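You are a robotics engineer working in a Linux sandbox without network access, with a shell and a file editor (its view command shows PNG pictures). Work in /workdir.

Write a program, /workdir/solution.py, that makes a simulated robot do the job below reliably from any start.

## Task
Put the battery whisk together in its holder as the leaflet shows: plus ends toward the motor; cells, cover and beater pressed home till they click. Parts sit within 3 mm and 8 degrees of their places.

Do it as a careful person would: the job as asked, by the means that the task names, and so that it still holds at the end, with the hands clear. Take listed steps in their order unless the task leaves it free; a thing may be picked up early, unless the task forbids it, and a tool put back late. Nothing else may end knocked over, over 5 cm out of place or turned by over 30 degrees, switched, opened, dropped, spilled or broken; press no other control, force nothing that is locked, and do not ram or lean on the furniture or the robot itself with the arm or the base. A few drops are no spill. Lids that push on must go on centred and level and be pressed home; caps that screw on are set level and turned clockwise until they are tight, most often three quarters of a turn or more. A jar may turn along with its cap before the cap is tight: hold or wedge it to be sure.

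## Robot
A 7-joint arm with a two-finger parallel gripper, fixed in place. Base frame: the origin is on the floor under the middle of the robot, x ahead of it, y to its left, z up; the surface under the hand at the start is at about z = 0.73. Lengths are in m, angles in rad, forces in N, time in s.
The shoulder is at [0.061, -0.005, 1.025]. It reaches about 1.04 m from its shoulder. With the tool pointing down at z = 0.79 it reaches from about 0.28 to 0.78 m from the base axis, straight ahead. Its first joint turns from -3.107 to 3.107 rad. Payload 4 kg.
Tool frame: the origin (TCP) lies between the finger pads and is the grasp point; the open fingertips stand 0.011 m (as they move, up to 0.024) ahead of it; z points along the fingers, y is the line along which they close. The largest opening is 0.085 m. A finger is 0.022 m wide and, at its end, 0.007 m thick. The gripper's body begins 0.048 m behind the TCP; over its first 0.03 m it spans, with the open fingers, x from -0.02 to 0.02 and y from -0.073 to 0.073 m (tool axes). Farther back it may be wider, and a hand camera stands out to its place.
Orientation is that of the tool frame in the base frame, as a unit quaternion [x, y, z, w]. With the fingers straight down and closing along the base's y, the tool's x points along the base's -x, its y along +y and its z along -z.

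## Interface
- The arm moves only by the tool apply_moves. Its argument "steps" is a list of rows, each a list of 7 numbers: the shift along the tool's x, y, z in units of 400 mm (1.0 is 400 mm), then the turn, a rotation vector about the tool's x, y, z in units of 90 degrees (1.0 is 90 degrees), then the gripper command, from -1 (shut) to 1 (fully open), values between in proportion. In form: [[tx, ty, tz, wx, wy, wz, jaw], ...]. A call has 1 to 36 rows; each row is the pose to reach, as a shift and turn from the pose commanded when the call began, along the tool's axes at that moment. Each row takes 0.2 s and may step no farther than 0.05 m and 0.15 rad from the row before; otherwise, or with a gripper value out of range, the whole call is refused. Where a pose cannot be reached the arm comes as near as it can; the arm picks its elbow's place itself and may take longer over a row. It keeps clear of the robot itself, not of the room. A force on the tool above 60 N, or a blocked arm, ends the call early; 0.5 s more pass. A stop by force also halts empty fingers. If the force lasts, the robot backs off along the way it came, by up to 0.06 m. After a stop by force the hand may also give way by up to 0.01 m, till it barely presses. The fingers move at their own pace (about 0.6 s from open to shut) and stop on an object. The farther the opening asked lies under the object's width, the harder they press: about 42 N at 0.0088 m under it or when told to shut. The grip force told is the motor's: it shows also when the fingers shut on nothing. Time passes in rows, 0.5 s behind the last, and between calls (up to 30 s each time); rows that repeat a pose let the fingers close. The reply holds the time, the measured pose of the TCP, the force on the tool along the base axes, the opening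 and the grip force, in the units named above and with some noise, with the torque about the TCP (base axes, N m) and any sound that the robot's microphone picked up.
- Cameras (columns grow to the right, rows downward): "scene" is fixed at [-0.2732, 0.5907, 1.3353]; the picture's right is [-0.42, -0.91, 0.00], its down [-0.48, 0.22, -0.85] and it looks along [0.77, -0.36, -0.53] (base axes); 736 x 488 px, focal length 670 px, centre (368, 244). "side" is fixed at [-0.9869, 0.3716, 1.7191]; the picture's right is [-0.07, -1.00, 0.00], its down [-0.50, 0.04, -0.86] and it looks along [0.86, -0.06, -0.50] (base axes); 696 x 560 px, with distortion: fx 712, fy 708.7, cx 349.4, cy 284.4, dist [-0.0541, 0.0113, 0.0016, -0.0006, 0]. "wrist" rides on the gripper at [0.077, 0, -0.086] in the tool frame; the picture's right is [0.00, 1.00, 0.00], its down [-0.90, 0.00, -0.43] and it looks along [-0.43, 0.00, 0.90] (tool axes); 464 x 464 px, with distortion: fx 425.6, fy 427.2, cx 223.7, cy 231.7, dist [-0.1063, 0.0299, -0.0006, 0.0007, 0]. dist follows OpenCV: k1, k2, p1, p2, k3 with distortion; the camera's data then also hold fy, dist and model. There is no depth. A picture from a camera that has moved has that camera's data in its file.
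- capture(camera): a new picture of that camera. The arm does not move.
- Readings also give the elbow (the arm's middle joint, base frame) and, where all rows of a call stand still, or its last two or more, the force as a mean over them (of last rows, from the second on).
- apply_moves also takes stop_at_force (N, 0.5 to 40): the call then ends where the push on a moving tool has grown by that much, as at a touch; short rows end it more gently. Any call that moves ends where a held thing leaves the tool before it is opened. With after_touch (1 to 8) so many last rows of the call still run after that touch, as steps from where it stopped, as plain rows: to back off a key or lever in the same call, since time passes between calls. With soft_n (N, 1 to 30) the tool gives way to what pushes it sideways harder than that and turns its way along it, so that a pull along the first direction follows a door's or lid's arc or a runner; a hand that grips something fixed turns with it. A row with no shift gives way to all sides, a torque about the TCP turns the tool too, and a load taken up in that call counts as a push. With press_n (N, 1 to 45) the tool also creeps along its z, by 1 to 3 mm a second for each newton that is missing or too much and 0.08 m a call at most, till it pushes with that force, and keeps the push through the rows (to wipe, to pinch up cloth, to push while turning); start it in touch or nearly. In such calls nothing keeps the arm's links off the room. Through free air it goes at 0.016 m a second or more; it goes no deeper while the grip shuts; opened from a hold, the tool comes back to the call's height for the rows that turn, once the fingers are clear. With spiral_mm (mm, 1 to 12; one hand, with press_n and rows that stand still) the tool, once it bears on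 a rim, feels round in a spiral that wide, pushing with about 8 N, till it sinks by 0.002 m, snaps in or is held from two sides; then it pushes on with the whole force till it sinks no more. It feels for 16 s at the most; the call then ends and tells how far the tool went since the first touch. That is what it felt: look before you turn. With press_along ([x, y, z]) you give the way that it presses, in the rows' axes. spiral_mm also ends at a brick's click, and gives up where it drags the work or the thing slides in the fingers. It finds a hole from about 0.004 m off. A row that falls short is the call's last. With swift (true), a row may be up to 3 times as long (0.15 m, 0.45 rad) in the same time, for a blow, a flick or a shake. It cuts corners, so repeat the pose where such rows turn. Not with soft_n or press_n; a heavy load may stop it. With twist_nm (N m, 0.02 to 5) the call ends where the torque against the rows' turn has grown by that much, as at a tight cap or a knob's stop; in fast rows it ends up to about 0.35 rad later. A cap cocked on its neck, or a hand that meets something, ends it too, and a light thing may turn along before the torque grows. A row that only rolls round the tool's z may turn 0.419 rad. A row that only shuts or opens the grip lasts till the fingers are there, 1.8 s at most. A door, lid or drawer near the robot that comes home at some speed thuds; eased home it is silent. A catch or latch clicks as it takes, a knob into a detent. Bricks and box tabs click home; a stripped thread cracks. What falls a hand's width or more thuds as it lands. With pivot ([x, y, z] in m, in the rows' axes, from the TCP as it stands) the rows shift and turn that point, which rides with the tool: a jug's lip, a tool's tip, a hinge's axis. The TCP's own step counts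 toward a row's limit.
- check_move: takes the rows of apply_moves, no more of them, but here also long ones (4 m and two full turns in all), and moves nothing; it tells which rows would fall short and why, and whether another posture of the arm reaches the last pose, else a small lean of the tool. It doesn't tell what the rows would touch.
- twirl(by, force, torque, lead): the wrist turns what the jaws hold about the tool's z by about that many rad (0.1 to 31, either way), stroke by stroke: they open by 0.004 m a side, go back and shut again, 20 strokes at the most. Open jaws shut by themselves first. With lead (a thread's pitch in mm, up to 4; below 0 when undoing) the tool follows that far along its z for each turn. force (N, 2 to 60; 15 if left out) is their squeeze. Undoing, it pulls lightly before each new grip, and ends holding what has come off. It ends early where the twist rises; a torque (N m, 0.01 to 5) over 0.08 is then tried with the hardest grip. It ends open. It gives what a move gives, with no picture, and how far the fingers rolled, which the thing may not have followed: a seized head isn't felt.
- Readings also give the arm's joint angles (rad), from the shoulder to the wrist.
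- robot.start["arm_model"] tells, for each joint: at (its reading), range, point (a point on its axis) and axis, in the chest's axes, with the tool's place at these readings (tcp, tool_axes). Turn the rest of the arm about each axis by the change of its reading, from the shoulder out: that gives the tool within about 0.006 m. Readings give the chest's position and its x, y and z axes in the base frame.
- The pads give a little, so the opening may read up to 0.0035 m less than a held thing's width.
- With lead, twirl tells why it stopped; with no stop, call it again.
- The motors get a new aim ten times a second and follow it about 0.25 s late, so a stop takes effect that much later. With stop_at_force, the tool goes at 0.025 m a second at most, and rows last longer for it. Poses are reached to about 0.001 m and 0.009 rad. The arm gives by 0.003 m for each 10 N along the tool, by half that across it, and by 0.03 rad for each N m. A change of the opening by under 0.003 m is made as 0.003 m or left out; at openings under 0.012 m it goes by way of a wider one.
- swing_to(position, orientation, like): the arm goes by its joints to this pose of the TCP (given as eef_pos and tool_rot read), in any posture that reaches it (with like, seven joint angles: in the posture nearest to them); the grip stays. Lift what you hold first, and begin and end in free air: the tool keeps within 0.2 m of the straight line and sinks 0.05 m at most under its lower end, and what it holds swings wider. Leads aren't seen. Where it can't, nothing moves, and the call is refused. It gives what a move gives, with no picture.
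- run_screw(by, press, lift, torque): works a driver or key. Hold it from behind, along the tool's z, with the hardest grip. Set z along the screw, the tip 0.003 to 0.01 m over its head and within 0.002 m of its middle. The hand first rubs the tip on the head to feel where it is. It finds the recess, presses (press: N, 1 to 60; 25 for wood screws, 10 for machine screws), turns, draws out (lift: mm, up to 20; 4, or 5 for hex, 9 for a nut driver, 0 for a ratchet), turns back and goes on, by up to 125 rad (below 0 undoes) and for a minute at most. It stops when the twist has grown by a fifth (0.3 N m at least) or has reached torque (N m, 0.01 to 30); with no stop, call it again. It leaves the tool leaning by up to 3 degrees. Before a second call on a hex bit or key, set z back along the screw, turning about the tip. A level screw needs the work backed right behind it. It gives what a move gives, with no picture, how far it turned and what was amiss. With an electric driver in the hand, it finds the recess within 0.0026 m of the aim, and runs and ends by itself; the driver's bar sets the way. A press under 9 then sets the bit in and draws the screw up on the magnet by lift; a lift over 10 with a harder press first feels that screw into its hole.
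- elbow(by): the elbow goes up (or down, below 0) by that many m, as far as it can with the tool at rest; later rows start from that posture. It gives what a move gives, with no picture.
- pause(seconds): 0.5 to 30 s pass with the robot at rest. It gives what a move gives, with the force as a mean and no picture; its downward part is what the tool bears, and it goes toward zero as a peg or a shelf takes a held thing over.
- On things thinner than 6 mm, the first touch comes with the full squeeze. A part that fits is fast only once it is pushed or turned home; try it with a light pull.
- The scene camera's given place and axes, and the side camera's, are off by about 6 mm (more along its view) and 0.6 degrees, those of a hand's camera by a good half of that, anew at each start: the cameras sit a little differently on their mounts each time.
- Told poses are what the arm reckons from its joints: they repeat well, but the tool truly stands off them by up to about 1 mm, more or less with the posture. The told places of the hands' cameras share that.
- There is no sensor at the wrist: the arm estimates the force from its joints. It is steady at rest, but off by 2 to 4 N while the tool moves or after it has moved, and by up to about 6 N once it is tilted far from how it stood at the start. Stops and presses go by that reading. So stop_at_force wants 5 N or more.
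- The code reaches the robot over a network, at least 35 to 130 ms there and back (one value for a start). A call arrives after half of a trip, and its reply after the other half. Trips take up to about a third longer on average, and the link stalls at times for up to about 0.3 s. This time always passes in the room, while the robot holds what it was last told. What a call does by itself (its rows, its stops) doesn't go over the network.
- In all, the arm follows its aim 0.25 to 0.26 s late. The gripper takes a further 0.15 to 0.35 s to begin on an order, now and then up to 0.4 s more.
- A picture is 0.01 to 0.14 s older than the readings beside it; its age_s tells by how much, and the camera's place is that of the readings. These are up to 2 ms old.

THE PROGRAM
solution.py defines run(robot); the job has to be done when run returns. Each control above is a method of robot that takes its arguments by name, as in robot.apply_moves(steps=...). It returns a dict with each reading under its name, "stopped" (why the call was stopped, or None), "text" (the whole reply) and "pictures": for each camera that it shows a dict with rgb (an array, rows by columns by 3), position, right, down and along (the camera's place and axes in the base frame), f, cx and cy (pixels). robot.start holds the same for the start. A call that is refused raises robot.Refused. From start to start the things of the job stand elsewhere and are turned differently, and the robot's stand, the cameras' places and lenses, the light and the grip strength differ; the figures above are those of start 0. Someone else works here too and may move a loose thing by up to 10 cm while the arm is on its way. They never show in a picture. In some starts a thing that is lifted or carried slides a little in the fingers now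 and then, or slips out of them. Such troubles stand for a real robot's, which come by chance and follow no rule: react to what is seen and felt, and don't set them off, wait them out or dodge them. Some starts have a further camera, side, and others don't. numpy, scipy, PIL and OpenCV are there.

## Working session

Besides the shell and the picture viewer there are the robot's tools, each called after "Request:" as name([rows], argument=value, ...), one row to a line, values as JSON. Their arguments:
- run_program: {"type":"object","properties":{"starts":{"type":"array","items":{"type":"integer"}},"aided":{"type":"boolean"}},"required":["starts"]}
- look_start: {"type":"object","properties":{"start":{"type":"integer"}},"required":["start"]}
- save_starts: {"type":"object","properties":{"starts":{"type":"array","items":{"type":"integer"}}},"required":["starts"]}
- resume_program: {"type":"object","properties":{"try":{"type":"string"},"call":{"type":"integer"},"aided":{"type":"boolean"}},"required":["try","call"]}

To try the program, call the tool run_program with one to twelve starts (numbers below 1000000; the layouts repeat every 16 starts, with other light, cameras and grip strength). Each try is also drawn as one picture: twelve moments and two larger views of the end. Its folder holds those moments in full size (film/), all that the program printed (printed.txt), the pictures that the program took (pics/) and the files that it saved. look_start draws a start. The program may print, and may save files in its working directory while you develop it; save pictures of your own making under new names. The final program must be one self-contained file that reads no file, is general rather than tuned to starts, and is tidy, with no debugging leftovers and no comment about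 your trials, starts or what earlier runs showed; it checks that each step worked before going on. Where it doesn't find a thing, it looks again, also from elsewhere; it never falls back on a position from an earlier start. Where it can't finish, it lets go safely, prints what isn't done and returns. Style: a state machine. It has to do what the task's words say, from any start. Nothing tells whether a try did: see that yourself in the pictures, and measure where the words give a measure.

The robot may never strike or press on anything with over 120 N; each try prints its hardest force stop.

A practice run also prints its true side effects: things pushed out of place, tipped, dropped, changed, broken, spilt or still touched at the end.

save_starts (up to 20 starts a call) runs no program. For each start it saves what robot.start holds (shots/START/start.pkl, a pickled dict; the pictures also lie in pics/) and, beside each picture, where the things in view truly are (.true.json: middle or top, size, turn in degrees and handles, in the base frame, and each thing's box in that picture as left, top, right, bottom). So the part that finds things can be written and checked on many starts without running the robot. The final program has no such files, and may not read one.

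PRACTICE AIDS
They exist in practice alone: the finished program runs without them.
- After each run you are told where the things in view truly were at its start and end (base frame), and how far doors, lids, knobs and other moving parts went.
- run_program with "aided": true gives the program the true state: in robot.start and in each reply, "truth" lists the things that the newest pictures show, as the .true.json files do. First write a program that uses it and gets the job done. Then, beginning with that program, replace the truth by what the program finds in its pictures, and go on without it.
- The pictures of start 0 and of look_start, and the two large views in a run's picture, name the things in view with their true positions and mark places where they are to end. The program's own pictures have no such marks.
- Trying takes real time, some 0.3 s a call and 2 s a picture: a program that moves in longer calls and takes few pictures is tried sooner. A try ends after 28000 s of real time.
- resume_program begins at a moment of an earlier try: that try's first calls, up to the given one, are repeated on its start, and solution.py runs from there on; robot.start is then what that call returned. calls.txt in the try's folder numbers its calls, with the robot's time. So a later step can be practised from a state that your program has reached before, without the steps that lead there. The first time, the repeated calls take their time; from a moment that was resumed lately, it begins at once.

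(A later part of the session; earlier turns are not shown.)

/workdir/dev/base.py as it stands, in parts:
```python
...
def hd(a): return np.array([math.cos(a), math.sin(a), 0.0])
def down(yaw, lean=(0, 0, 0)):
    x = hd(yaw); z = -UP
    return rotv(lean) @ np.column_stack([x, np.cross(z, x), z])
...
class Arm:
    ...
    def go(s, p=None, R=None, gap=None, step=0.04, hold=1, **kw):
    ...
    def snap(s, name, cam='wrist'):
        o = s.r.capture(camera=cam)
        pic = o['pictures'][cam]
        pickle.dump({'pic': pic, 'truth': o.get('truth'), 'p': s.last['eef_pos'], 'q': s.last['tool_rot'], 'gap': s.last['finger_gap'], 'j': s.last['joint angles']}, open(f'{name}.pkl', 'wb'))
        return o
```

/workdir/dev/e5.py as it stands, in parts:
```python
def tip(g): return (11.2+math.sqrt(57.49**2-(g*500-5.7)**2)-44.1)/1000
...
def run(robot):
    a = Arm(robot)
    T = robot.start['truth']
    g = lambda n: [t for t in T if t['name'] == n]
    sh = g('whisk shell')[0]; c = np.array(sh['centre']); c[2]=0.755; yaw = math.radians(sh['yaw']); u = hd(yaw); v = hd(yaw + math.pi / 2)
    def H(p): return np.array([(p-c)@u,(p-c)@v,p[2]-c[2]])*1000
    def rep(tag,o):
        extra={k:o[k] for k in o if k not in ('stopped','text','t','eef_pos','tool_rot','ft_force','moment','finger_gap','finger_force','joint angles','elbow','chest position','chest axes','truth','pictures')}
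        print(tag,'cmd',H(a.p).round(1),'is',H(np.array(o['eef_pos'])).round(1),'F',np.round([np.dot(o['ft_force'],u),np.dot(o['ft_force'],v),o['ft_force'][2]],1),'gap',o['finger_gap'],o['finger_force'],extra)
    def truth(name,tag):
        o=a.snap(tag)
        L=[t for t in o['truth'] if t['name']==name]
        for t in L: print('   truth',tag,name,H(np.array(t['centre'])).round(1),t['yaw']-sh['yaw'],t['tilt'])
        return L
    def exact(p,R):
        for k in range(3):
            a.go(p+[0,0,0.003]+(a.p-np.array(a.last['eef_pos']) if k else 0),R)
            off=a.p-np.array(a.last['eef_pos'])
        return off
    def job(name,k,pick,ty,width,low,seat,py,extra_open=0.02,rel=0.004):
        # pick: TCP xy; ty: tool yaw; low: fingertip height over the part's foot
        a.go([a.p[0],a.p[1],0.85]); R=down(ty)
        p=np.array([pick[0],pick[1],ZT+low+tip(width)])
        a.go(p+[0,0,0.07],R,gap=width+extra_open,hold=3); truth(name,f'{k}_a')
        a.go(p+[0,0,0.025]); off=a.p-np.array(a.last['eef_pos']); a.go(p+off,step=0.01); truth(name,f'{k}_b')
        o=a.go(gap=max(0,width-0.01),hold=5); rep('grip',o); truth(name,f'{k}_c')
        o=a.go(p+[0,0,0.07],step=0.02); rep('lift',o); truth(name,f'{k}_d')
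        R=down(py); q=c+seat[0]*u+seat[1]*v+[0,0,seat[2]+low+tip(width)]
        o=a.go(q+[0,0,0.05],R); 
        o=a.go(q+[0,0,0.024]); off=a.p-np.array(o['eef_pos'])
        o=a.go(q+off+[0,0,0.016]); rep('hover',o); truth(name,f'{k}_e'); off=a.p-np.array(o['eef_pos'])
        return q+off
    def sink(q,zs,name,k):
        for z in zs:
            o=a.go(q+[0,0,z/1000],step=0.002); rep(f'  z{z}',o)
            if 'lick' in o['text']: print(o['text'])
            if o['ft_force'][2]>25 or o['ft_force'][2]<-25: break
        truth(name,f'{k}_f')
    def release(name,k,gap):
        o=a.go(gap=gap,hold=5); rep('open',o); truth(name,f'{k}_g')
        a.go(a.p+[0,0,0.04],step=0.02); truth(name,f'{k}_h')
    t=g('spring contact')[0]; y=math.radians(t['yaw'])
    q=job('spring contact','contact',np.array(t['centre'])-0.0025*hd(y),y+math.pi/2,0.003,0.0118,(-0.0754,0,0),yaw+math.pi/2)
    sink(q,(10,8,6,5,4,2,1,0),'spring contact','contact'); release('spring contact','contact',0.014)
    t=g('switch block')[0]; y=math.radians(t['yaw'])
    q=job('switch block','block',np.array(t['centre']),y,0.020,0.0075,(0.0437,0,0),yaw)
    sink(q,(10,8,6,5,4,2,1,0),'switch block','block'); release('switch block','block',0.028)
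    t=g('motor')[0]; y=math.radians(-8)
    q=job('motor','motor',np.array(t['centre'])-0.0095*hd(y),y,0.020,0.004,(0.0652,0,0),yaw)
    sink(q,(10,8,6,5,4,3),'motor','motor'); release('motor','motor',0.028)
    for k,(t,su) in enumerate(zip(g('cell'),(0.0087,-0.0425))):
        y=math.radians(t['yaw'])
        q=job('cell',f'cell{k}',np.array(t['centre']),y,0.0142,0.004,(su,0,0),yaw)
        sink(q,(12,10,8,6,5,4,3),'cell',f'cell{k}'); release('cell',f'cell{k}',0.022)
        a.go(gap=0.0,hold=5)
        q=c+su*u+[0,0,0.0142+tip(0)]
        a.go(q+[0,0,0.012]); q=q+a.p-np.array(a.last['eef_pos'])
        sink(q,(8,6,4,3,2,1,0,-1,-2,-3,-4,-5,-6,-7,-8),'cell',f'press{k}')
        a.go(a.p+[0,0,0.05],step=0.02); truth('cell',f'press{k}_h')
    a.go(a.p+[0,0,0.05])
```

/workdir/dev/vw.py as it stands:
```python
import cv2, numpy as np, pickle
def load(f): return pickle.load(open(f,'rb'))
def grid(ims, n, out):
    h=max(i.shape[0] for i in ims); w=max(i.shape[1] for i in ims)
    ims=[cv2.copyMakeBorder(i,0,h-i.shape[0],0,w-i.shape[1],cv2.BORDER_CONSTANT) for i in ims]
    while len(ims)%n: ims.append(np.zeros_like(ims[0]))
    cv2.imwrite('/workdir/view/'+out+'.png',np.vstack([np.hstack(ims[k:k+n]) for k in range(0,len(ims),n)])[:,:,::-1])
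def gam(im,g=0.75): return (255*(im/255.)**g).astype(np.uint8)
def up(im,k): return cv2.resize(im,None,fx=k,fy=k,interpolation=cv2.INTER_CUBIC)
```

```bash
cd /workdir && sed 's/{"joints allow[^]]*\],\? \?//' runs/007_start7/printed.txt | cut -c1-130 | head -170
```

```text
   truth contact_a spring contact [ 284.3 -107.5  -17. ] 215.0 0
   truth contact_b spring contact [ 284.3 -107.5  -17. ] 215.0 0
grip cmd [ 286.6 -105.7   11.5] is [ 286.4 -105.9   11.3] F [ 1.1 -3.3  0.7] gap 0.0032 28.1 {'mean force': [-1.4, -3.04, 0.62], "
   truth contact_c spring contact [ 284.3 -107.5  -17. ] 215.0 1
lift cmd [ 286.3 -106.    81.2] is [ 286.9 -106.7   81.5] F [-0.4 -3.3  1.6] gap 0.0032 28.3 }
   truth contact_d spring contact [ 285.  -108.2   53. ] 215.0 1
STOP stopped in row 4: the held thing left the tool; the commanded pose is now the measured one
hover cmd [-75.    0.6  52.4] is [-74.8  -0.   52.1] F [-0.4 -2.3  1.5] gap 0.0 24.2 }
   truth contact_e spring contact [253.9 -98.3 -17. ] -133.0 0
  z10 cmd [-75.6   0.6  46.5] is [-75.1   0.3  46.3] F [-0.5 -3.   0.8] gap 0.0 24.3 }
  z8 cmd [-75.6   0.6  44.5] is [-75.7  -0.1  44.1] F [-0.2 -2.1  2.2] gap 0.0 24.1 }
  z6 cmd [-75.6   0.6  42.5] is [-75.4  -0.1  42.1] F [-0.  -2.4  1.6] gap 0.0 23.8 }
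  z5 cmd [-75.6   0.6  41.5] is [-75.6  -0.1  41. ] F [-0.  -2.   0.8] gap 0.0 24.3 }
  z4 cmd [-75.6   0.6  40.5] is [-75.4   0.1  40.1] F [-0.6 -1.9  1.8] gap 0.0 24.6 }
  z2 cmd [-75.6   0.6  38.5] is [-75.7   0.2  37.7] F [-1.1 -2.7  2.5] gap 0.0 24.6 }
  z1 cmd [-75.6   0.6  37.5] is [-75.6   0.2  37.1] F [-0.2 -2.8  2.8] gap 0.0 23.7 }
  z0 cmd [-75.6   0.6  36.5] is [-75.5   0.3  35.7] F [-0.7 -2.1  1.6] gap 0.0 24.0 }
   truth contact_f spring contact [253.9 -98.3 -17. ] -133.0 0
open cmd [-75.6   0.6  36.5] is [-75.5   0.3  35.8] F [-0.6 -2.3  1.8] gap 0.0139 0.1 {'mean force': [-1.96, -1.19, 1.55], "joints
   truth contact_g spring contact [253.9 -98.3 -17. ] -133.0 0
   truth contact_h spring contact [253.9 -98.3 -17. ] -133.0 0
   truth block_a switch block [160.5  29.  -13. ] 113.0 0
   truth block_b switch block [160.5  29.  -13. ] 113.0 0
grip cmd [159.7  29.1   7.4] is [159.7  29.    7.3] F [ 0.8 -1.8  0. ] gap 0.0199 30.8 {'mean force': [-0.56, -1.82, 0.03], "joint
   truth block_c switch block [159.8  28.3 -13. ] 113.0 1
lift cmd [160.5  29.   76.9] is [160.2  28.9  77.3] F [-0.7 -3.8  0.5] gap 0.0199 29.9 }
   truth block_d switch block [160.5  29.   57. ] 113.0 1
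hover cmd [43.6 -0.1 48.5] is [43.  -0.8 47.9] F [ 0.1 -2.3  2. ] gap 0.0199 30.4 }
   truth block_e switch block [43.1 -0.7 28. ] 0.0 1
  z10 cmd [44.3  0.8 42.5] is [43.9  0.2 42.1] F [ 0.3 -2.1  2.7] gap 0.0199 30.4 }
  z8 cmd [44.3  0.8 40.5] is [43.8  0.6 39.7] F [-0.  -2.   2.9] gap 0.0199 30.5 }
  z6 cmd [44.3  0.8 38.5] is [44.   0.6 38. ] F [-0.  -2.5  3.2] gap 0.0199 30.1 }
  z5 cmd [44.3  0.8 37.5] is [44.   0.6 36.8] F [-1.2 -2.2  3.1] gap 0.0199 30.3 }
  z4 cmd [44.3  0.8 36.5] is [44.   0.6 35.8] F [-0.1 -1.6  3.1] gap 0.0199 30.0 }
  z2 cmd [44.3  0.8 34.5] is [43.8  0.7 34.5] F [ 1.1 -1.8  3.7] gap 0.0199 29.5 }
  z1 cmd [44.3  0.8 33.5] is [43.9  0.8 34.5] F [ 1.1 -1.9  5. ] gap 0.0199 30.0 }
  z0 cmd [44.3  0.8 32.5] is [43.9  0.9 34.4] F [ 0.8 -2.3  6.5] gap 0.0199 30.5 }
   truth block_f switch block [43.8  1.4 13. ] 0.0 0
open cmd [44.3  0.8 32.5] is [43.9  0.8 34.6] F [ 0.9 -2.1  2.4] gap 0.0281 0.1 {'mean force': [-0.74, -1.99, 2.54], "joints allow
   truth block_g switch block [43.8  1.4 13. ] 0.0 0
   truth block_h switch block [43.8  1.4 13. ] 0.0 0
   truth motor_a motor [205.1 -59.4 -17. ] 217.0 90
   truth motor_b motor [205.1 -59.4 -17. ] 217.0 90
grip cmd [197.2 -64.8   3.7] is [197.3 -64.9   3.6] F [ 0.7 -1.4  1.7] gap 0.0204 29.8 {'mean force': [-0.56, -1.63, 1.72], "joint
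   truth motor_c motor [205.1 -59.4 -17. ] -44.0 90
lift cmd [197.5 -65.1  73.4] is [197.5 -65.5  73.8] F [ 0.2 -2.1  0.3] gap 0.0204 29.4 }
   truth motor_d motor [205.8 -60.1  53. ] -43.0 90
hover cmd [65.6  0.6 44.6] is [65.3  0.8 44.2] F [ 1.2 -2.9  1.8] gap 0.0204 29.9 }
   truth motor_e motor [74.2  0.7 24. ] -79.0 90
  z10 cmd [65.4 -0.2 38.8] is [65.7 -0.5 38.5] F [ 0.5 -2.6  3.4] gap 0.0204 29.6 }
  z8 cmd [65.4 -0.2 36.8] is [65.3 -0.9 36.4] F [-1.1 -2.3  2.9] gap 0.0204 28.7 }
  z6 cmd [65.4 -0.2 34.8] is [65.3 -0.7 33.9] F [-1.6 -1.7  1.8] gap 0.0204 29.5 }
  z5 cmd [65.4 -0.2 33.8] is [65.1 -0.8 33.1] F [-0.9 -2.1  2.5] gap 0.0204 29.8 }
  z4 cmd [65.4 -0.2 32.8] is [65.3 -0.6 32.3] F [-1.1 -2.3  3.3] gap 0.0204 29.4 }
  z3 cmd [65.4 -0.2 31.8] is [65.3 -0.6 32.2] F [-1.  -3.1  5. ] gap 0.0204 29.3 }
   truth motor_f motor [74.2 -0.7 12. ] -79.0 90
open cmd [65.4 -0.2 31.8] is [65.3 -0.4 30.9] F [-1.3 -1.4  2.3] gap 0.0281 0.0 {'mean force': [-2.24, -0.41, 3.22], "joints allow
   truth motor_g motor [75.  0.  9.] 192.0 90
   truth motor_h motor [75.  0.  9.] 192.0 90
   truth cell0_a cell [130.1 -59.4 -18. ] 24.0 9
   truth cell0_a cell [ 230.5 -173.9  -18. ] 164.0 9
   truth cell0_b cell [130.1 -59.4 -18. ] 24.0 9
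   truth cell0_b cell [ 230.5 -173.9  -18. ] 164.0 9
grip cmd [129.3 -58.5   4.2] is [129.4 -58.8   4. ] F [-1.2 -2.3  1.8] gap 0.0139 27.3 {'mean force': [-2.76, -0.9, 2.03], "joints
   truth cell0_c cell [130.1 -58.  -18. ] 24.0 6
   truth cell0_c cell [ 230.5 -173.9  -18. ] 164.0 9
lift cmd [130.1 -59.4  73.6] is [130.2 -60.   73.2] F [-1.1 -1.6 -0.9] gap 0.0139 26.9 }
   truth cell0_d cell [130.8 -60.1  51. ] 24.0 6
   truth cell0_d cell [ 230.5 -173.9  -18. ] 164.0 9
hover cmd [ 8.8  0.4 45. ] is [ 8.4 -0.4 44.4] F [ 0.3 -2.   2.4] gap 0.0139 26.7 }
   truth cell0_e cell [ 9.2 -0.7 23. ] 0.0 6
   truth cell0_e cell [ 230.5 -173.9  -18. ] 164.0 9
  z12 cmd [ 9.1  0.8 41.2] is [ 9.3  0.1 41.1] F [ 0.8 -2.1  2.4] gap 0.0139 26.7 }
  z10 cmd [ 9.1  0.8 39.2] is [ 9.1  0.3 38.5] F [ 1.7 -2.8  0.8] gap 0.0139 26.5 }
  z8 cmd [ 9.1  0.8 37.2] is [ 9.3  0.6 36.8] F [ 0.5 -2.1  0.8] gap 0.0139 26.7 }
  z6 cmd [ 9.1  0.8 35.2] is [ 8.7 -0.1 34.5] F [-0.2 -2.3  0.4] gap 0.0139 26.8 }
  z5 cmd [ 9.1  0.8 34.2] is [ 8.7 -0.1 33.1] F [ 0.3 -2.   2.5] gap 0.0139 26.8 }
  z4 cmd [ 9.1  0.8 33.2] is [ 8.7 -0.1 33.2] F [-0.1 -2.1  2.4] gap 0.0139 26.9 }
  z3 cmd [ 9.1  0.8 32.2] is [ 8.6  0.4 32.4] F [-0.2 -2.1  3.6] gap 0.0139 26.4 }
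   truth cell0_f cell [ 9.9  0.  11. ] 0.0 6
   truth cell0_f cell [ 230.5 -173.9  -18. ] 164.0 9
open cmd [ 9.1  0.8 32.2] is [ 8.6  0.4 32.4] F [-0.3 -2.1  3.5] gap 0.0221 0.1 {'mean force': [-1.62, -1.34, 3.51], "joints allow
   truth cell0_g cell [9.9 0.  8. ] 0.0 9
   truth cell0_g cell [ 230.5 -173.9  -18. ] 164.0 9
   truth cell0_h cell [9.9 0.  8. ] 0.0 9
   truth cell0_h cell [ 230.5 -173.9  -18. ] 164.0 9
  z8 cmd [ 8.3  0.7 46.9] is [ 8.3  0.6 46.6] F [ 0.6 -3.5  1.5] gap 0.0 26.7 }
  z6 cmd [ 8.3  0.7 44.9] is [ 7.6 -0.1 44.4] F [-0.2 -2.3  0.8] gap 0.0 26.7 }
  z4 cmd [ 8.3  0.7 42.9] is [ 7.8  0.3 42. ] F [-0.1 -1.   2. ] gap 0.0 26.3 }
  z3 cmd [ 8.3  0.7 41.9] is [ 7.8  0.6 41.4] F [-0.5 -1.9  1.8] gap 0.0 26.0 }
  z2 cmd [ 8.3  0.7 40.9] is [ 7.8  0.3 40.2] F [-1.5 -1.5  2.1] gap 0.0 26.6 }
  z1 cmd [ 8.3  0.7 39.9] is [ 7.7  0.4 40.4] F [-1.5 -1.6  2.3] gap 0.0 27.2 }
  z0 cmd [ 8.3  0.7 38.9] is [ 7.8  0.4 38.8] F [-1.4 -1.6  2.9] gap 0.0 23.2 }
  z-1 cmd [ 8.3  0.7 37.9] is [ 7.8  0.4 38.7] F [-1.7 -1.8  4.4] gap 0.0 23.6 }
  z-2 cmd [ 8.3  0.7 36.9] is [ 7.8  0.5 38.7] F [-2.  -1.8  5.8] gap 0.0 23.4 }
  z-3 cmd [ 8.3  0.7 35.9] is [ 7.9  0.6 38.6] F [-2.5 -1.9  7.5] gap 0.0 23.1 }
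  z-4 cmd [ 8.3  0.7 34.9] is [ 8.1  1.2 38.5] F [-1.7 -2.5  8.6] gap 0.0 23.0 }
  z-5 cmd [ 8.3  0.7 33.9] is [ 8.2  0.8 38.4] F [-1.2 -2.9 10.2] gap 0.0 22.7 }
  z-6 cmd [ 8.3  0.7 32.9] is [ 8.2  1.3 38.3] F [-0.6 -2.6 12. ] gap 0.0 23.3 }
  z-7 cmd [ 8.3  0.7 31.9] is [ 8.2  1.3 38.3] F [-1.4 -3.3 13.6] gap 0.0 23.3 }
  z-8 cmd [ 8.3  0.7 30.9] is [ 8.2  1.4 38.2] F [-1.6 -3.4 15.5] gap 0.0 22.9 'heard': 'snap'}
   truth press0_f cell [9.9 1.4 8. ] 0.0 12
   truth press0_f cell [ 230.5 -173.9  -18. ] 164.0 9
   truth press0_h cell [9.9 0.  8. ] 0.0 11
   truth press0_h cell [ 230.5 -173.9  -18. ] 164.0 9
   truth cell1_a cell [9.9 0.  8. ] 0.0 11
   truth cell1_a cell [ 230.5 -173.9  -18. ] 164.0 9
   truth cell1_b cell [9.9 0.  8. ] 0.0 11
   truth cell1_b cell [ 230.5 -173.9  -18. ] 164.0 9
grip cmd [ 230.6 -173.6    3.1] is [ 231.3 -174.2    3.1] F [-1.3 -3.   2.9] gap 0.0137 28.8 {'mean force': [-3.23, -1.19, 2.8], "
   truth cell1_c cell [9.9 0.  8. ] 0.0 11
   truth cell1_c cell [ 230.5 -173.9  -18. ] 164.0 11
lift cmd [ 230.5 -173.9   73.6] is [ 230.4 -174.2   73.5] F [-0.5 -2.6  0. ] gap 0.0137 28.9 }
   truth cell1_d cell [9.9 0.  8. ] 0.0 11
   truth cell1_d cell [ 229.8 -174.7   52. ] 164.0 11
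hover cmd [-41.9   0.6  44.6] is [-42.1  -0.4  44.3] F [ 0.7 -3.3  0.9] gap 0.0137 29.4 }
   truth cell1_e cell [9.9 0.  8. ] 0.0 11
   truth cell1_e cell [-41.7  -0.7  23. ] 0.0 11
  z12 cmd [-42.3   0.9  40.9] is [-42.1  -0.   40.8] F [-0.1 -2.3  1.6] gap 0.0137 29.4 }
  z10 cmd [-42.3   0.9  38.9] is [-42.2   0.2  38.6] F [-1.  -2.   1.7] gap 0.0137 28.5 }
  z8 cmd [-42.3   0.9  36.9] is [-42.2   0.2  36.5] F [-0.8 -1.2  2. ] gap 0.0137 28.9 }
  z6 cmd [-42.3   0.9  34.9] is [-42.4   0.5  34.5] F [-0.  -1.   1.9] gap 0.0137 28.9 }
  z5 cmd [-42.3   0.9  33.9] is [-42.4   0.5  33.3] F [-0.7 -0.8  1.7] gap 0.0137 29.0 }
  z4 cmd [-42.3   0.9  32.9] is [-42.3   0.6  32.4] F [0.1 0.1 2. ] gap 0.0137 29.2 }
  z3 cmd [-42.3   0.9  31.9] is [-42.3   0.8  32.2] F [0.1 0.7 3.8] gap 0.0137 29.2 }
   truth cell1_f cell [9.9 0.  8. ] 0.0 11
   truth cell1_f cell [-41.7   0.7  11. ] 0.0 11
open cmd [-42.3   0.9  31.9] is [-42.3   1.   31.9] F [1.2 0.9 3.1] gap 0.0228 0.1 {'mean force': [1.01, -0.17, 3.49], "joints all
   truth cell1_g cell [9.9 0.  8. ] 0.0 11
   truth cell1_g cell [-41.7  -0.7   8. ] 0.0 5
   truth cell1_h cell [9.9 0.  8. ] 0.0 11
   truth cell1_h cell [-41.7  -0.7   8. ] 0.0 5
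  z8 cmd [-41.9   0.7  46.5] is [-42.4   0.4  46.1] F [-1.2 -0.9  2.7] gap 0.0 26.6 }
  z6 cmd [-41.9   0.7  44.5] is [-42.4   0.6  44.2] F [-1.3 -0.8  3.1] gap 0.0 26.7 }
  z4 cmd [-41.9   0.7  42.5] is [-42.3   0.7  42.1] F [-0.5 -2.3  2.7] gap 0.0 26.6 }
  z3 cmd [-41.9   0.7  41.5] is [-42.4   0.4  41.1] F [-0.5 -3.3  2.3] gap 0.0 26.7 }
  z2 cmd [-41.9   0.7  40.5] is [-42.4   0.7  40.4] F [-0.3 -2.8  3.2] gap 0.0 26.7 }
  z1 cmd [-41.9   0.7  39.5] is [-42.2   0.4  39.2] F [-0.3 -2.3  2.5] gap 0.0 26.6 }
  z0 cmd [-41.9   0.7  38.5] is [-42.3   0.6  38.7] F [-1.1 -2.1  3. ] gap 0.0 26.2 }
  z-1 cmd [-41.9   0.7  37.5] is [-42.3   0.6  38.7] F [-1.  -2.8  4.5] gap 0.0 26.8 }
  z-2 cmd [-41.9   0.7  36.5] is [-42.5   1.1  38.6] F [-0.7 -3.   6. ] gap 0.0 26.4 }
  z-3 cmd [-41.9   0.7  35.5] is [-42.4   1.1  38.6] F [-1.6 -3.2  7.5] gap 0.0 27.2 }
  z-4 cmd [-41.9   0.7  34.5] is [-42.4   1.1  38.6] F [-0.8 -3.   8.8] gap 0.0 26.0 }
  z-5 cmd [-41.9   0.7  33.5] is [-42.4   1.1  38.5] F [ 0.2 -3.2 10.2] gap 0.0 26.7 }
  z-6 cmd [-41.9   0.7  32.5] is [-42.4   1.1  38.5] F [-0.6 -2.8 11.8] gap 0.0 26.5 }
  z-7 cmd [-41.9   0.7  31.5] is [-42.4   1.2  38.4] F [-0.6 -3.5 13.3] gap 0.0 26.7 'heard': 'snap'}
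  z-8 cmd [-41.9   0.7  30.5] is [-42.3   1.4  38.4] F [-0.6 -3.7 14.6] gap 0.0 26.8 }
   truth press1_f cell [9.9 0.  8. ] 0.0 11
   truth press1_f cell [-41.7  -0.7   8. ] 0.0 6
   truth press1_h cell [10.6 -0.7  8. ] 0.0 11
   truth press1_h cell [-40.3  -0.7   8. ] 0.0 6
```

```bash
cd /workdir && python3 - <<'EOF'
s=open('dev/e5.py').read()
s=s.replace("'truth','pictures')}","'truth','pictures','mean force',\"joints allow a turn about the tool's z of\")}")
s=s.replace("c[2]=0.755","c[2]=0.756")
s=s.replace("""        a.go([a.p[0],a.p[1],0.85]); R=down(ty)""","""        a.go([a.p[0],a.p[1],0.87]); R=down(ty)""")
s=s.replace("""    t=g('spring contact')[0]; y=math.radians(t['yaw'])
    q=job('spring contact','contact',np.array(t['centre'])-0.0025*hd(y),y+math.pi/2,0.003,0.0118,(-0.0754,0,0),yaw+math.pi/2)
""","""    for k in range(3):
        t=[t for t in robot.capture(camera='scene')['truth']+T if t['name']=='spring contact'][0]; y=math.radians(t['yaw'])
        q=job('spring contact','contact',np.array(t['centre'])-0.0025*hd(y),y+math.pi/2,0.003,0.0118,(-0.0754,0,0),yaw+math.pi/2)
        if a.last['finger_gap']>0.001: break
""")
s=s.replace("(10,8,6,5,4,2,1,0)","(8,6,5,3,1,0)").replace("(10,8,6,5,4,3)","(8,5,3)").replace("(12,10,8,6,5,4,3)","(8,5,3)").replace("(8,6,4,3,2,1,0,-1,-2,-3,-4,-5,-6,-7,-8)","(4,0,-3,-6,-8,-10,-12)")
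s=s.replace("""    a.go(a.p+[0,0,0.05])
""","""    t=g('whisk cover')[0]; y=math.radians(t['yaw'])
    q=job('whisk cover','cover',np.array(t['centre']),y,0.028,0.004,(0,0,0.0065),yaw)
    sink(q,(14,12,10,8,6,4,2,1,0,-1),'whisk cover','cover'); release('whisk cover','cover',0.04)
    a.go(gap=0.0,hold=5)
    q=c+[0,0,0.0225+tip(0)]
    a.go(q+[0,0,0.012]); q=q+a.p-np.array(a.last['eef_pos'])
    sink(q,(4,2,0,-2,-4,-6,-8,-10,-12,-14,-16,-18),'whisk cover','presscover')
    a.go(a.p+[0,0,0.05],step=0.02); truth('whisk cover','presscover_h')
    t=g('beater')[0]; y=math.radians(g('notched rest')[0]['yaw'])
    q=job('beater','beater',np.array(t['centre'])+(0.022-0.056)*hd(y),y,0.0115,0.017,(0.0827+0.022+0.022,0,0.0075-0.022),yaw)
    a.go(q+[0,0,0.004]); o=a.go(q); rep('level',o); truth('beater','beater_f')
    for k in range(1,22):
        o=a.go(q-u*0.002*k,step=0.002); rep(f' u{k}',o)
        if k%4==0: truth('beater',f'beater_u{k}')
        if 'heard' in o or np.dot(o['ft_force'],u)>30: break
    release('beater','beater',0.03)
    a.go(a.p+[0,0,0.05]); a.snap('end'); a.snap('end_scene','scene')
""")
open('dev/e6.py','w').write(s)
EOF
cat dev/base.py dev/e6.py > solution.py
```

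```text
(no output)
```

Request:
run_program(starts=[7], aided=true)

```text
start 7: the program ran to its end; ended at 252 s after 228 calls; force stops 0; side effects: none; picture: runs/008_start7/film.png
truly, at the start (base frame, m): spring contact middle [0.564, 0.168, 0.738], turned 170.0 degrees; switch block middle [0.573, 0.352, 0.742], turned 68.0 degrees; motor middle [0.542, 0.258, 0.738], turned 172.0 degrees; cell middle [0.489, 0.311, 0.737], turned -21.0 degrees; cell middle [0.479, 0.159, 0.737], turned 119.0 degrees; whisk cover middle [0.46, 0.552, 0.738], turned -50.0 degrees; beater middle [0.627, 0.403, 0.752], turned -141.0 degrees; cell board middle [0.361, 0.361, 0.737], turned -45.0 degrees; whisk shell middle [0.439, 0.445, 0.759], turned -45.0 degrees; notched rest middle [0.612, 0.415, 0.741], turned -38.0 degrees; leaflet middle [0.63, 0.6, 0.863], turned -45.0 degrees; hopper cover middle [0.707, 0.057, 0.741], turned 135.0 degrees; mill hopper middle [0.799, 0.148, 0.751], turned 135.0 degrees
truly, at the end (base frame, m): spring contact middle [0.39, 0.494, 0.761], turned 136.0 degrees; switch block middle [0.469, 0.414, 0.768], turned -45.0 degrees; motor middle [0.492, 0.392, 0.764], turned 135.0 degrees; cell middle [0.445, 0.438, 0.763], turned -45.0 degrees; cell middle [0.471, 0.236, 0.737], turned 119.0 degrees; whisk cover middle [0.46, 0.552, 0.738], turned -50.0 degrees; beater middle [0.537, 0.346, 0.76], turned 170.0 degrees; whisk shell middle [0.439, 0.445, 0.759], turned -45.0 degrees; notched rest middle [0.612, 0.415, 0.741], turned -38.0 degrees; cell board middle [0.361, 0.361, 0.737], turned -45.0 degrees; leaflet middle [0.63, 0.6, 0.863], turned -45.0 degrees; mill hopper middle [0.799, 0.148, 0.751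], turned 135.0 degrees; hopper cover middle [0.707, 0.057, 0.741], turned 135.0 degrees
 {}
  z-16 cmd [ 0.7  0.1 30.7] is [ 0.3  1.1 37.5] F [ 2.  -4.4 13.3] gap 0.0 23.3 {}
  z-18 cmd [ 0.7  0.1 28.7] is [ 0.3  1.3 37.5] F [ 1.1 -4.9 16. ] gap 0.0 23.0 {}
   truth presscover_f whisk cover [-60.8  90.5 -18. ] -5.0 0
   truth presscover_h whisk cover [-60.8  90.5 -18. ] -5.0 0
   truth beater_a beater [162.6 103.2  -4. ] -96.0 90
   truth beater_b beater [162.6 103.2  -4. ] -96.0 90
grip cmd [129.1  98.9  15.4] is [129.   99.4  15.8] F [ 0.4 -1.9  1.9] gap 0.012 33.3 {}
   truth beater_c beater [162.6 103.2  -4. ] -88.0 90
lift cmd [128.9  99.1  85.6] is [129.3  98.6  85.5] F [-1.1 -2.3  1.2] gap 0.012 33.3 {}
   truth beater_d beater [162.6 103.2  66. ] -88.0 90
hover cmd [127.   -0.5  43.1] is [127.    0.   43.1] F [-0.7 -1.6  2.1] gap 0.012 32.7 {}
   truth beater_e beater [161.9  -0.7  24. ] -90.0 90
level cmd [126.7  -0.5  27.1] is [126.6  -0.4  26.9] F [ 0.3 -3.5  2.3] gap 0.012 32.7 {}
   truth beater_f beater [161.2   0.    8. ] -90.0 90
 u1 cmd [124.7  -0.5  27.1] is [124.5  -0.1  27.2] F [ 0.7 -3.   1.9] gap 0.012 32.6 {}
 u2 cmd [122.7  -0.5  27.1] is [122.3  -0.3  27.3] F [ 0.6 -4.2  1.3] gap 0.012 32.2 {}
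 u3 cmd [120.7  -0.5  27.1] is [120.8  -0.4  27.5] F [ 1.  -3.3  0. ] gap 0.012 32.7 {}
 u4 cmd [118.7  -0.5  27.1] is [118.5  -0.7  27.3] F [ 0.8 -2.6  1. ] gap 0.012 33.0 {}
   truth beater_u4 beater [153.4  -0.7   8. ] -90.0 90
 u5 cmd [116.7  -0.5  27.1] is [117.   -0.2  27.6] F [ 0.6 -2.5  2.8] gap 0.012 32.6 {}
 u6 cmd [114.7  -0.5  27.1] is [114.9  -0.4  27.4] F [ 1.9 -3.2  2.9] gap 0.012 32.7 {}
 u7 cmd [112.7  -0.5  27.1] is [113.1  -0.2  27.6] F [ 3.5 -3.3  0.6] gap 0.012 32.4 {}
 u8 cmd [110.7  -0.5  27.1] is [110.9  -0.1  27.6] F [ 1.6 -1.7  0.4] gap 0.012 32.7 {}
   truth beater_u8 beater [145.7   0.    8. ] -89.0 90
 u9 cmd [108.7  -0.5  27.1] is [110.   -0.5  27.8] F [ 3.  -2.6  1. ] gap 0.012 33.2 {}
 u10 cmd [106.7  -0.5  27.1] is [108.7  -0.4  27.5] F [ 4.4 -2.7  2.1] gap 0.012 32.8 {}
 u11 cmd [104.7  -0.5  27.1] is [108.3  -0.5  27.9] F [ 4.4 -2.1  1.1] gap 0.012 33.5 {}
 u12 cmd [102.7  -0.5  27.1] is [107.2  -0.3  27.4] F [ 5.9 -1.9  1.9] gap 0.012 32.9 {}
   truth beater_u12 beater [142.1  -0.7   8. ] -80.0 90
 u13 cmd [100.7  -0.5  27.1] is [104.2  -0.6  28. ] F [ 4.7 -2.1  0.8] gap 0.012 32.6 {'heard': 'snap'}
open cmd [100.7  -0.5  27.1] is [104.2  -0.6  28. ] F [-0.2 -1.2  0.4] gap 0.0295 0.2 {}
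   truth beater_g beater [139.3  -0.7   4. ] 215.0 94
   truth beater_h beater [139.3  -0.7   4. ] 215.0 94
```

```bash
cd /workdir && cut -c1-130 runs/008_start7/printed.txt | head -130; cat > dev/show.py <<'EOF'
import sys,glob
from vw import *
d=sys.argv[1]; names=sys.argv[2:]
ims=[]
for n in names:
    im=gam(load(f'{d}/{n}.pkl')['pic']['rgb']).copy(); cv2.putText(im,n,(5,15),0,0.5,(255,255,0)); ims.append(im)
grid(ims,min(4,len(ims)),'o')
EOF
./py dev/show.py runs/008_start7 contact_b contact_d contact_e contact_h block_e motor_e cell0_e cell0_h cover_a cover_b beater_e end
```

```text
   truth contact_a spring contact [ 284.3 -107.5  -18. ] 215.0 0
   truth contact_b spring contact [ 284.3 -107.5  -18. ] 215.0 0
grip cmd [ 286.2 -106.1   10.1] is [ 286.3 -106.4   10.1] F [-1.3 -4.   2.3] gap 0.0032 28.1 {}
   truth contact_c spring contact [ 284.3 -107.5  -18. ] 215.0 3
lift cmd [ 286.3 -106.    80.2] is [ 286.4 -106.1   80.4] F [-0.3 -1.8 -1.3] gap 0.0032 27.8 {}
   truth contact_d spring contact [ 284.3 -107.5   52. ] 215.0 3
hover cmd [-75.5   0.5  52.1] is [-75.4  -0.3  51.4] F [-0.1 -2.1  2.3] gap 0.0032 28.2 {}
   truth contact_e spring contact [-72.8  -0.7  23. ] 0.0 1
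  z8 cmd [-75.5   0.8  44.9] is [-75.5   0.1  44.9] F [-0.8 -1.8  2. ] gap 0.0032 28.3 {}
  z6 cmd [-75.5   0.8  42.9] is [-75.7   0.8  43.7] F [-0.  -2.4  3.9] gap 0.0032 28.1 {}
  z5 cmd [-75.5   0.8  41.9] is [-75.7   1.   43.7] F [ 0.5 -2.8  5.4] gap 0.0032 28.1 {}
  z3 cmd [-75.5   0.8  39.9] is [-75.7   1.3  43.6] F [ 0.4 -4.   8.6] gap 0.0032 28.0 {}
  z1 cmd [-75.5   0.8  37.9] is [-75.8   1.3  43.5] F [ 1.2 -3.3 11.2] gap 0.0032 28.0 {}
  z0 cmd [-75.5   0.8  36.9] is [-75.8   1.4  43.5] F [ 0.5 -3.2 12.5] gap 0.0032 28.6 {}
   truth contact_f spring contact [-73.5   1.4  15. ] 0.0 1
open cmd [-75.5   0.8  36.9] is [-75.7   1.1  43.8] F [ 0.6 -1.6  2.2] gap 0.0139 0.1 {}
   truth contact_g spring contact [-69.3   1.4   5. ] 181.0 131
   truth contact_h spring contact [-69.3   1.4   5. ] 181.0 131
   truth block_a switch block [160.5  29.  -14. ] 113.0 0
   truth block_b switch block [160.5  29.  -14. ] 113.0 0
grip cmd [160.5  29.7   7.1] is [160.4  29.2   6.6] F [-1.3 -1.4  2.5] gap 0.0199 30.4 {}
   truth block_c switch block [160.5  29.  -14. ] 113.0 0
lift cmd [160.5  29.   75.9] is [160.4  28.6  76.1] F [ 0.6 -4.6 -0.9] gap 0.0199 29.8 {}
   truth block_d switch block [159.8  28.3  55. ] 113.0 0
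hover cmd [43.6  0.3 47.8] is [43.8 -0.1 47. ] F [ 0.1 -2.   1.3] gap 0.0199 30.2 {}
   truth block_e switch block [43.1 -0.7 27. ] 0.0 0
  z8 cmd [43.5  0.4 40.7] is [43.5 -0.1 40.7] F [-0.2 -2.1  0.6] gap 0.0199 29.9 {}
  z6 cmd [43.5  0.4 38.7] is [43.7  0.4 38.4] F [-0.7 -1.8  1.6] gap 0.0199 30.3 {}
  z5 cmd [43.5  0.4 37.7] is [43.6  0.1 37.4] F [-1.1 -1.9  1.2] gap 0.0199 30.1 {}
  z3 cmd [43.5  0.4 35.7] is [43.6  0.1 35.2] F [-1.4 -1.3  0.9] gap 0.0199 30.2 {}
  z1 cmd [43.5  0.4 33.7] is [43.6  0.6 33.4] F [-1.  -3.1  1.1] gap 0.0199 30.2 {}
  z0 cmd [43.5  0.4 32.7] is [43.5  0.5 32.6] F [-1.1 -2.7  1.3] gap 0.0199 30.2 {}
   truth block_f switch block [43.1  0.7 12. ] 0.0 0
open cmd [43.5  0.4 32.7] is [43.2 -0.2 32.7] F [-0.6 -3.5  1.3] gap 0.0281 0.1 {}
   truth block_g switch block [43.1 -0.7 12. ] 0.0 0
   truth block_h switch block [43.1 -0.7 12. ] 0.0 0
   truth motor_a motor [205.1 -59.4 -18. ] 217.0 90
   truth motor_b motor [205.1 -59.4 -18. ] 217.0 90
grip cmd [197.  -64.9   2.9] is [196.5 -64.8   2.8] F [ 0.1 -2.8  3.3] gap 0.0204 29.2 {}
   truth motor_c motor [204.4 -58.7 -18. ] 120.0 90
lift cmd [197.5 -65.1  72.4] is [197.4 -65.1  72.8] F [-0.6 -3.5  0. ] gap 0.0204 29.3 {}
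   truth motor_d motor [205.8 -58.7  52. ] 112.0 90
hover cmd [65.3  0.9 45.1] is [65.1  0.6 44.7] F [-0.8 -2.1  2.6] gap 0.0204 29.3 {}
   truth motor_e motor [75.7  0.7 24. ] 72.0 90
  z8 cmd [65.4  0.3 36.8] is [64.9  0.  36.8] F [-1.7 -1.7  0.7] gap 0.0204 29.2 {}
  z5 cmd [65.4  0.3 33.8] is [64.7  0.2 33.1] F [-0.7 -1.8  1.7] gap 0.0204 29.1 {}
  z3 cmd [65.4  0.3 31.8] is [64.7  0.1 31.9] F [-0.8 -2.   1. ] gap 0.0204 29.4 {}
   truth motor_f motor [75.  0. 11.] 72.0 90
open cmd [65.4  0.3 31.8] is [64.8  0.1 31.2] F [-0.7 -3.5  0.9] gap 0.0281 0.0 {}
   truth motor_g motor [75.  0.  8.] 194.0 90
   truth motor_h motor [75.  0.  8.] 194.0 90
   truth cell0_a cell [130.1 -59.4 -19. ] 24.0 9
   truth cell0_a cell [ 230.5 -173.9  -19. ] 164.0 9
   truth cell0_b cell [130.1 -59.4 -19. ] 24.0 9
   truth cell0_b cell [ 230.5 -173.9  -19. ] 164.0 9
grip cmd [130.  -58.7   2.7] is [130.  -59.1   2.8] F [ 0.3 -1.6  2.6] gap 0.0139 28.4 {}
   truth cell0_c cell [130.1 -59.4 -19. ] 24.0 12
   truth cell0_c cell [ 230.5 -173.9  -19. ] 164.0 9
lift cmd [130.1 -59.4  72.6] is [130.2 -59.7  72.3] F [ 1.5 -3.7  0.7] gap 0.0137 28.4 {}
   truth cell0_d cell [129.4 -60.1  50. ] 24.0 12
   truth cell0_d cell [ 230.5 -173.9  -19. ] 164.0 9
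hover cmd [ 8.7  0.4 44.9] is [ 8.6 -0.1 45. ] F [-0.9 -1.9 -0.4] gap 0.0137 28.6 {}
   truth cell0_e cell [ 8.5  0.  23. ] 0.0 12
   truth cell0_e cell [ 230.5 -173.9  -19. ] 164.0 9
  z8 cmd [ 8.8  0.5 36.5] is [ 8.6 -0.1 36.6] F [-1.2 -1.9  1.4] gap 0.0137 29.1 {}
  z5 cmd [ 8.8  0.5 33.5] is [ 8.6  0.1 33.5] F [-1.6 -1.3  2. ] gap 0.0137 27.7 {}
  z3 cmd [ 8.8  0.5 31.5] is [ 8.5  0.  31.3] F [-0.8 -1.6  2.7] gap 0.0137 28.3 {}
   truth cell0_f cell [ 8.5  0.  10. ] 0.0 12
   truth cell0_f cell [ 230.5 -173.9  -19. ] 164.0 9
open cmd [ 8.8  0.5 31.5] is [ 8.5  0.  31.3] F [-0.7 -1.3  2.3] gap 0.0216 0.0 {}
   truth cell0_g cell [ 7.8 -0.7  7. ] 0.0 10
   truth cell0_g cell [ 230.5 -173.9  -19. ] 164.0 9
   truth cell0_h cell [ 7.8 -0.7  7. ] 0.0 10
   truth cell0_h cell [ 230.5 -173.9  -19. ] 164.0 9
  z4 cmd [ 9.   0.6 42.8] is [ 9.   0.4 42.7] F [-1.2 -1.5  1.3] gap 0.0 27.0 {}
  z0 cmd [ 9.   0.6 38.8] is [ 9.1  0.4 38.3] F [-0.9 -1.9  2.4] gap 0.0 26.5 {}
  z-3 cmd [ 9.   0.6 35.8] is [ 8.8  1.1 37.5] F [-1.6 -3.2  5.8] gap 0.0 23.1 {}
  z-6 cmd [ 9.   0.6 32.8] is [ 8.8  1.3 37.4] F [-1.1 -3.7 10.3] gap 0.0 22.6 {}
  z-8 cmd [ 9.   0.6 30.8] is [ 8.8  1.5 37.3] F [-2.1 -4.1 13.3] gap 0.0 23.0 {}
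  z-10 cmd [ 9.   0.6 28.8] is [ 9.3  1.7 37.5] F [-1.6 -5.6 16.6] gap 0.0 22.8 {'heard': 'snap'}
  z-12 cmd [ 9.   0.6 26.8] is [ 9.3  1.6 37.5] F [-0.6 -6.2 19.6] gap 0.0 23.0 {}
   truth press0_f cell [8.5 0.  7. ] 0.0 14
   truth press0_f cell [ 230.5 -173.9  -19. ] 164.0 9
   truth press0_h cell [ 9.2 -0.7  7. ] 0.0 14
   truth press0_h cell [ 230.5 -173.9  -19. ] 164.0 9
   truth cell1_a cell [ 9.2 -0.7  7. ] 0.0 14
   truth cell1_a cell [ 230.5 -173.9  -19. ] 164.0 9
   truth cell1_b cell [ 9.2 -0.7  7. ] 0.0 14
   truth cell1_b cell [ 170.4 -125.2  -19. ] 164.0 9
grip cmd [ 231.2 -173.7    2.6] is [ 231.1 -173.7    2.6] F [-0.1 -2.8  1.8] gap 0.004 0.1 {}
   truth cell1_c cell [ 9.2 -0.7  7. ] 0.0 14
   truth cell1_c cell [ 170.4 -125.2  -19. ] 164.0 9
lift cmd [ 230.5 -173.9   72.6] is [ 230.7 -174.5   72.6] F [-2.  -3.5 -1.6] gap 0.004 0.1 {}
   truth cell1_d cell [ 9.2 -0.7  7. ] 0.0 14
   truth cell1_d cell [ 170.4 -125.2  -19. ] 164.0 9
hover cmd [-42.7   0.4  44.4] is [-42.6  -0.   44.3] F [-0.6 -3.   2.1] gap 0.004 0.1 {}
   truth cell1_e cell [ 9.2 -0.7  7. ] 0.0 14
   truth cell1_e cell [ 170.4 -125.2  -19. ] 164.0 9
  z8 cmd [-42.6   0.4  36.7] is [-42.9   0.2  36.6] F [ 1.1 -0.4  2. ] gap 0.004 0.1 {}
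  z5 cmd [-42.6   0.4  33.7] is [-43.2   0.2  33.7] F [ 0.2 -1.6  3.6] gap 0.004 0.1 {}
  z3 cmd [-42.6   0.4  31.7] is [-42.3  -0.   31.5] F [ 0.5 -2.8  2.7] gap 0.004 0.0 {}
   truth cell1_f cell [ 9.2 -0.7  7. ] 0.0 14
   truth cell1_f cell [ 170.4 -125.2  -19. ] 164.0 9
open cmd [-42.6   0.4  31.7] is [-42.4   0.1  31.6] F [ 0.4 -2.6  3. ] gap 0.0221 0.1 {}
   truth cell1_g cell [ 9.2 -0.7  7. ] 0.0 14
   truth cell1_g cell [ 170.4 -125.2  -19. ] 164.0 9
   truth cell1_h cell [ 9.2 -0.7  7. ] 0.0 14
   truth cell1_h cell [ 170.4 -125.2  -19. ] 164.0 9
  z4 cmd [-42.6   0.5  42.4] is [-42.4  -0.   42.3] F [-0.9 -3.3  2.2] gap 0.0 25.9 {}
  z0 cmd [-42.6   0.5  38.4] is [-42.6   0.1  38.2] F [-1.3 -2.3  2.8] gap 0.0 26.2 {}
  z-3 cmd [-42.6   0.5  35.4] is [-42.6   0.1  35.1] F [-1.3 -2.3  3.3] gap 0.0 26.4 {}
  z-6 cmd [-42.6   0.5  32.4] is [-42.9   0.2  32. ] F [-0.6 -2.8  2.3] gap 0.0 26.7 {}
  z-8 cmd [-42.6   0.5  30.4] is [-43.    0.3  30.4] F [-0.8 -1.9  2.1] gap 0.0 26.8 {}
  z-10 cmd [-42.6   0.5  28.4] is [-43.1   0.4  28.5] F [-1.1 -2.1  3.2] gap 0.0 26.4 {}
  z-12 cmd [-42.6   0.5  26.4] is [-42.9   0.6  26.5] F [-1.1 -1.8  3.1] gap 0.0 26.9 {}
   truth press1_f cell [ 9.2 -0.7  7. ] 0.0 14
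   truth press1_f cell [ 170.4 -125.2  -19. ] 164.0 9
   truth press1_h cell [ 9.2 -0.7  7. ] 0.0 14
   truth press1_h cell [ 170.4 -125.2  -19. ] 164.0 9
   truth cover_a whisk cover [-60.8  90.5 -18. ] -5.0 0
   truth cover_b whisk cover [-60.8  90.5 -18. ] -5.0 0
grip cmd [-60.8  91.5   1.9] is [-60.7  91.    1.3] F [-0.8 -3.6  1.7] gap 0.0281 30.7 {}
   truth cover_c whisk cover [-60.8  90.5 -18. ] -5.0 0
STOP stopped in row 4: the held thing left the tool; the commanded pose is now the measured one
lift cmd [-60.8  90.4  62.6] is [-60.8  90.4  62.6] F [-0.4 -1.4 -0.1] gap 0.0175 0.0 {'stopped in row 4': 'the held thing left th
   truth cover_d whisk cover [-60.8  90.5 -18. ] -5.0 0
hover cmd [-0.8  0.2 50.5] is [-0.8 -0.3 50.1] F [-0.3 -3.7  1.7] gap 0.0175 0.2 {}
   truth cover_e whisk cover [-60.8  90.5 -18. ] -5.0 0
  z14 cmd [ 0.1  0.5 48.9] is [-0.4  0.6 48.9] F [-0.7 -4.   1.7] gap 0.0175 0.0 {}
  z12 cmd [ 0.1  0.5 46.9] is [-0.5  0.9 47.4] F [-2.3 -2.5  2.5] gap 0.0175 0.0 {}
```

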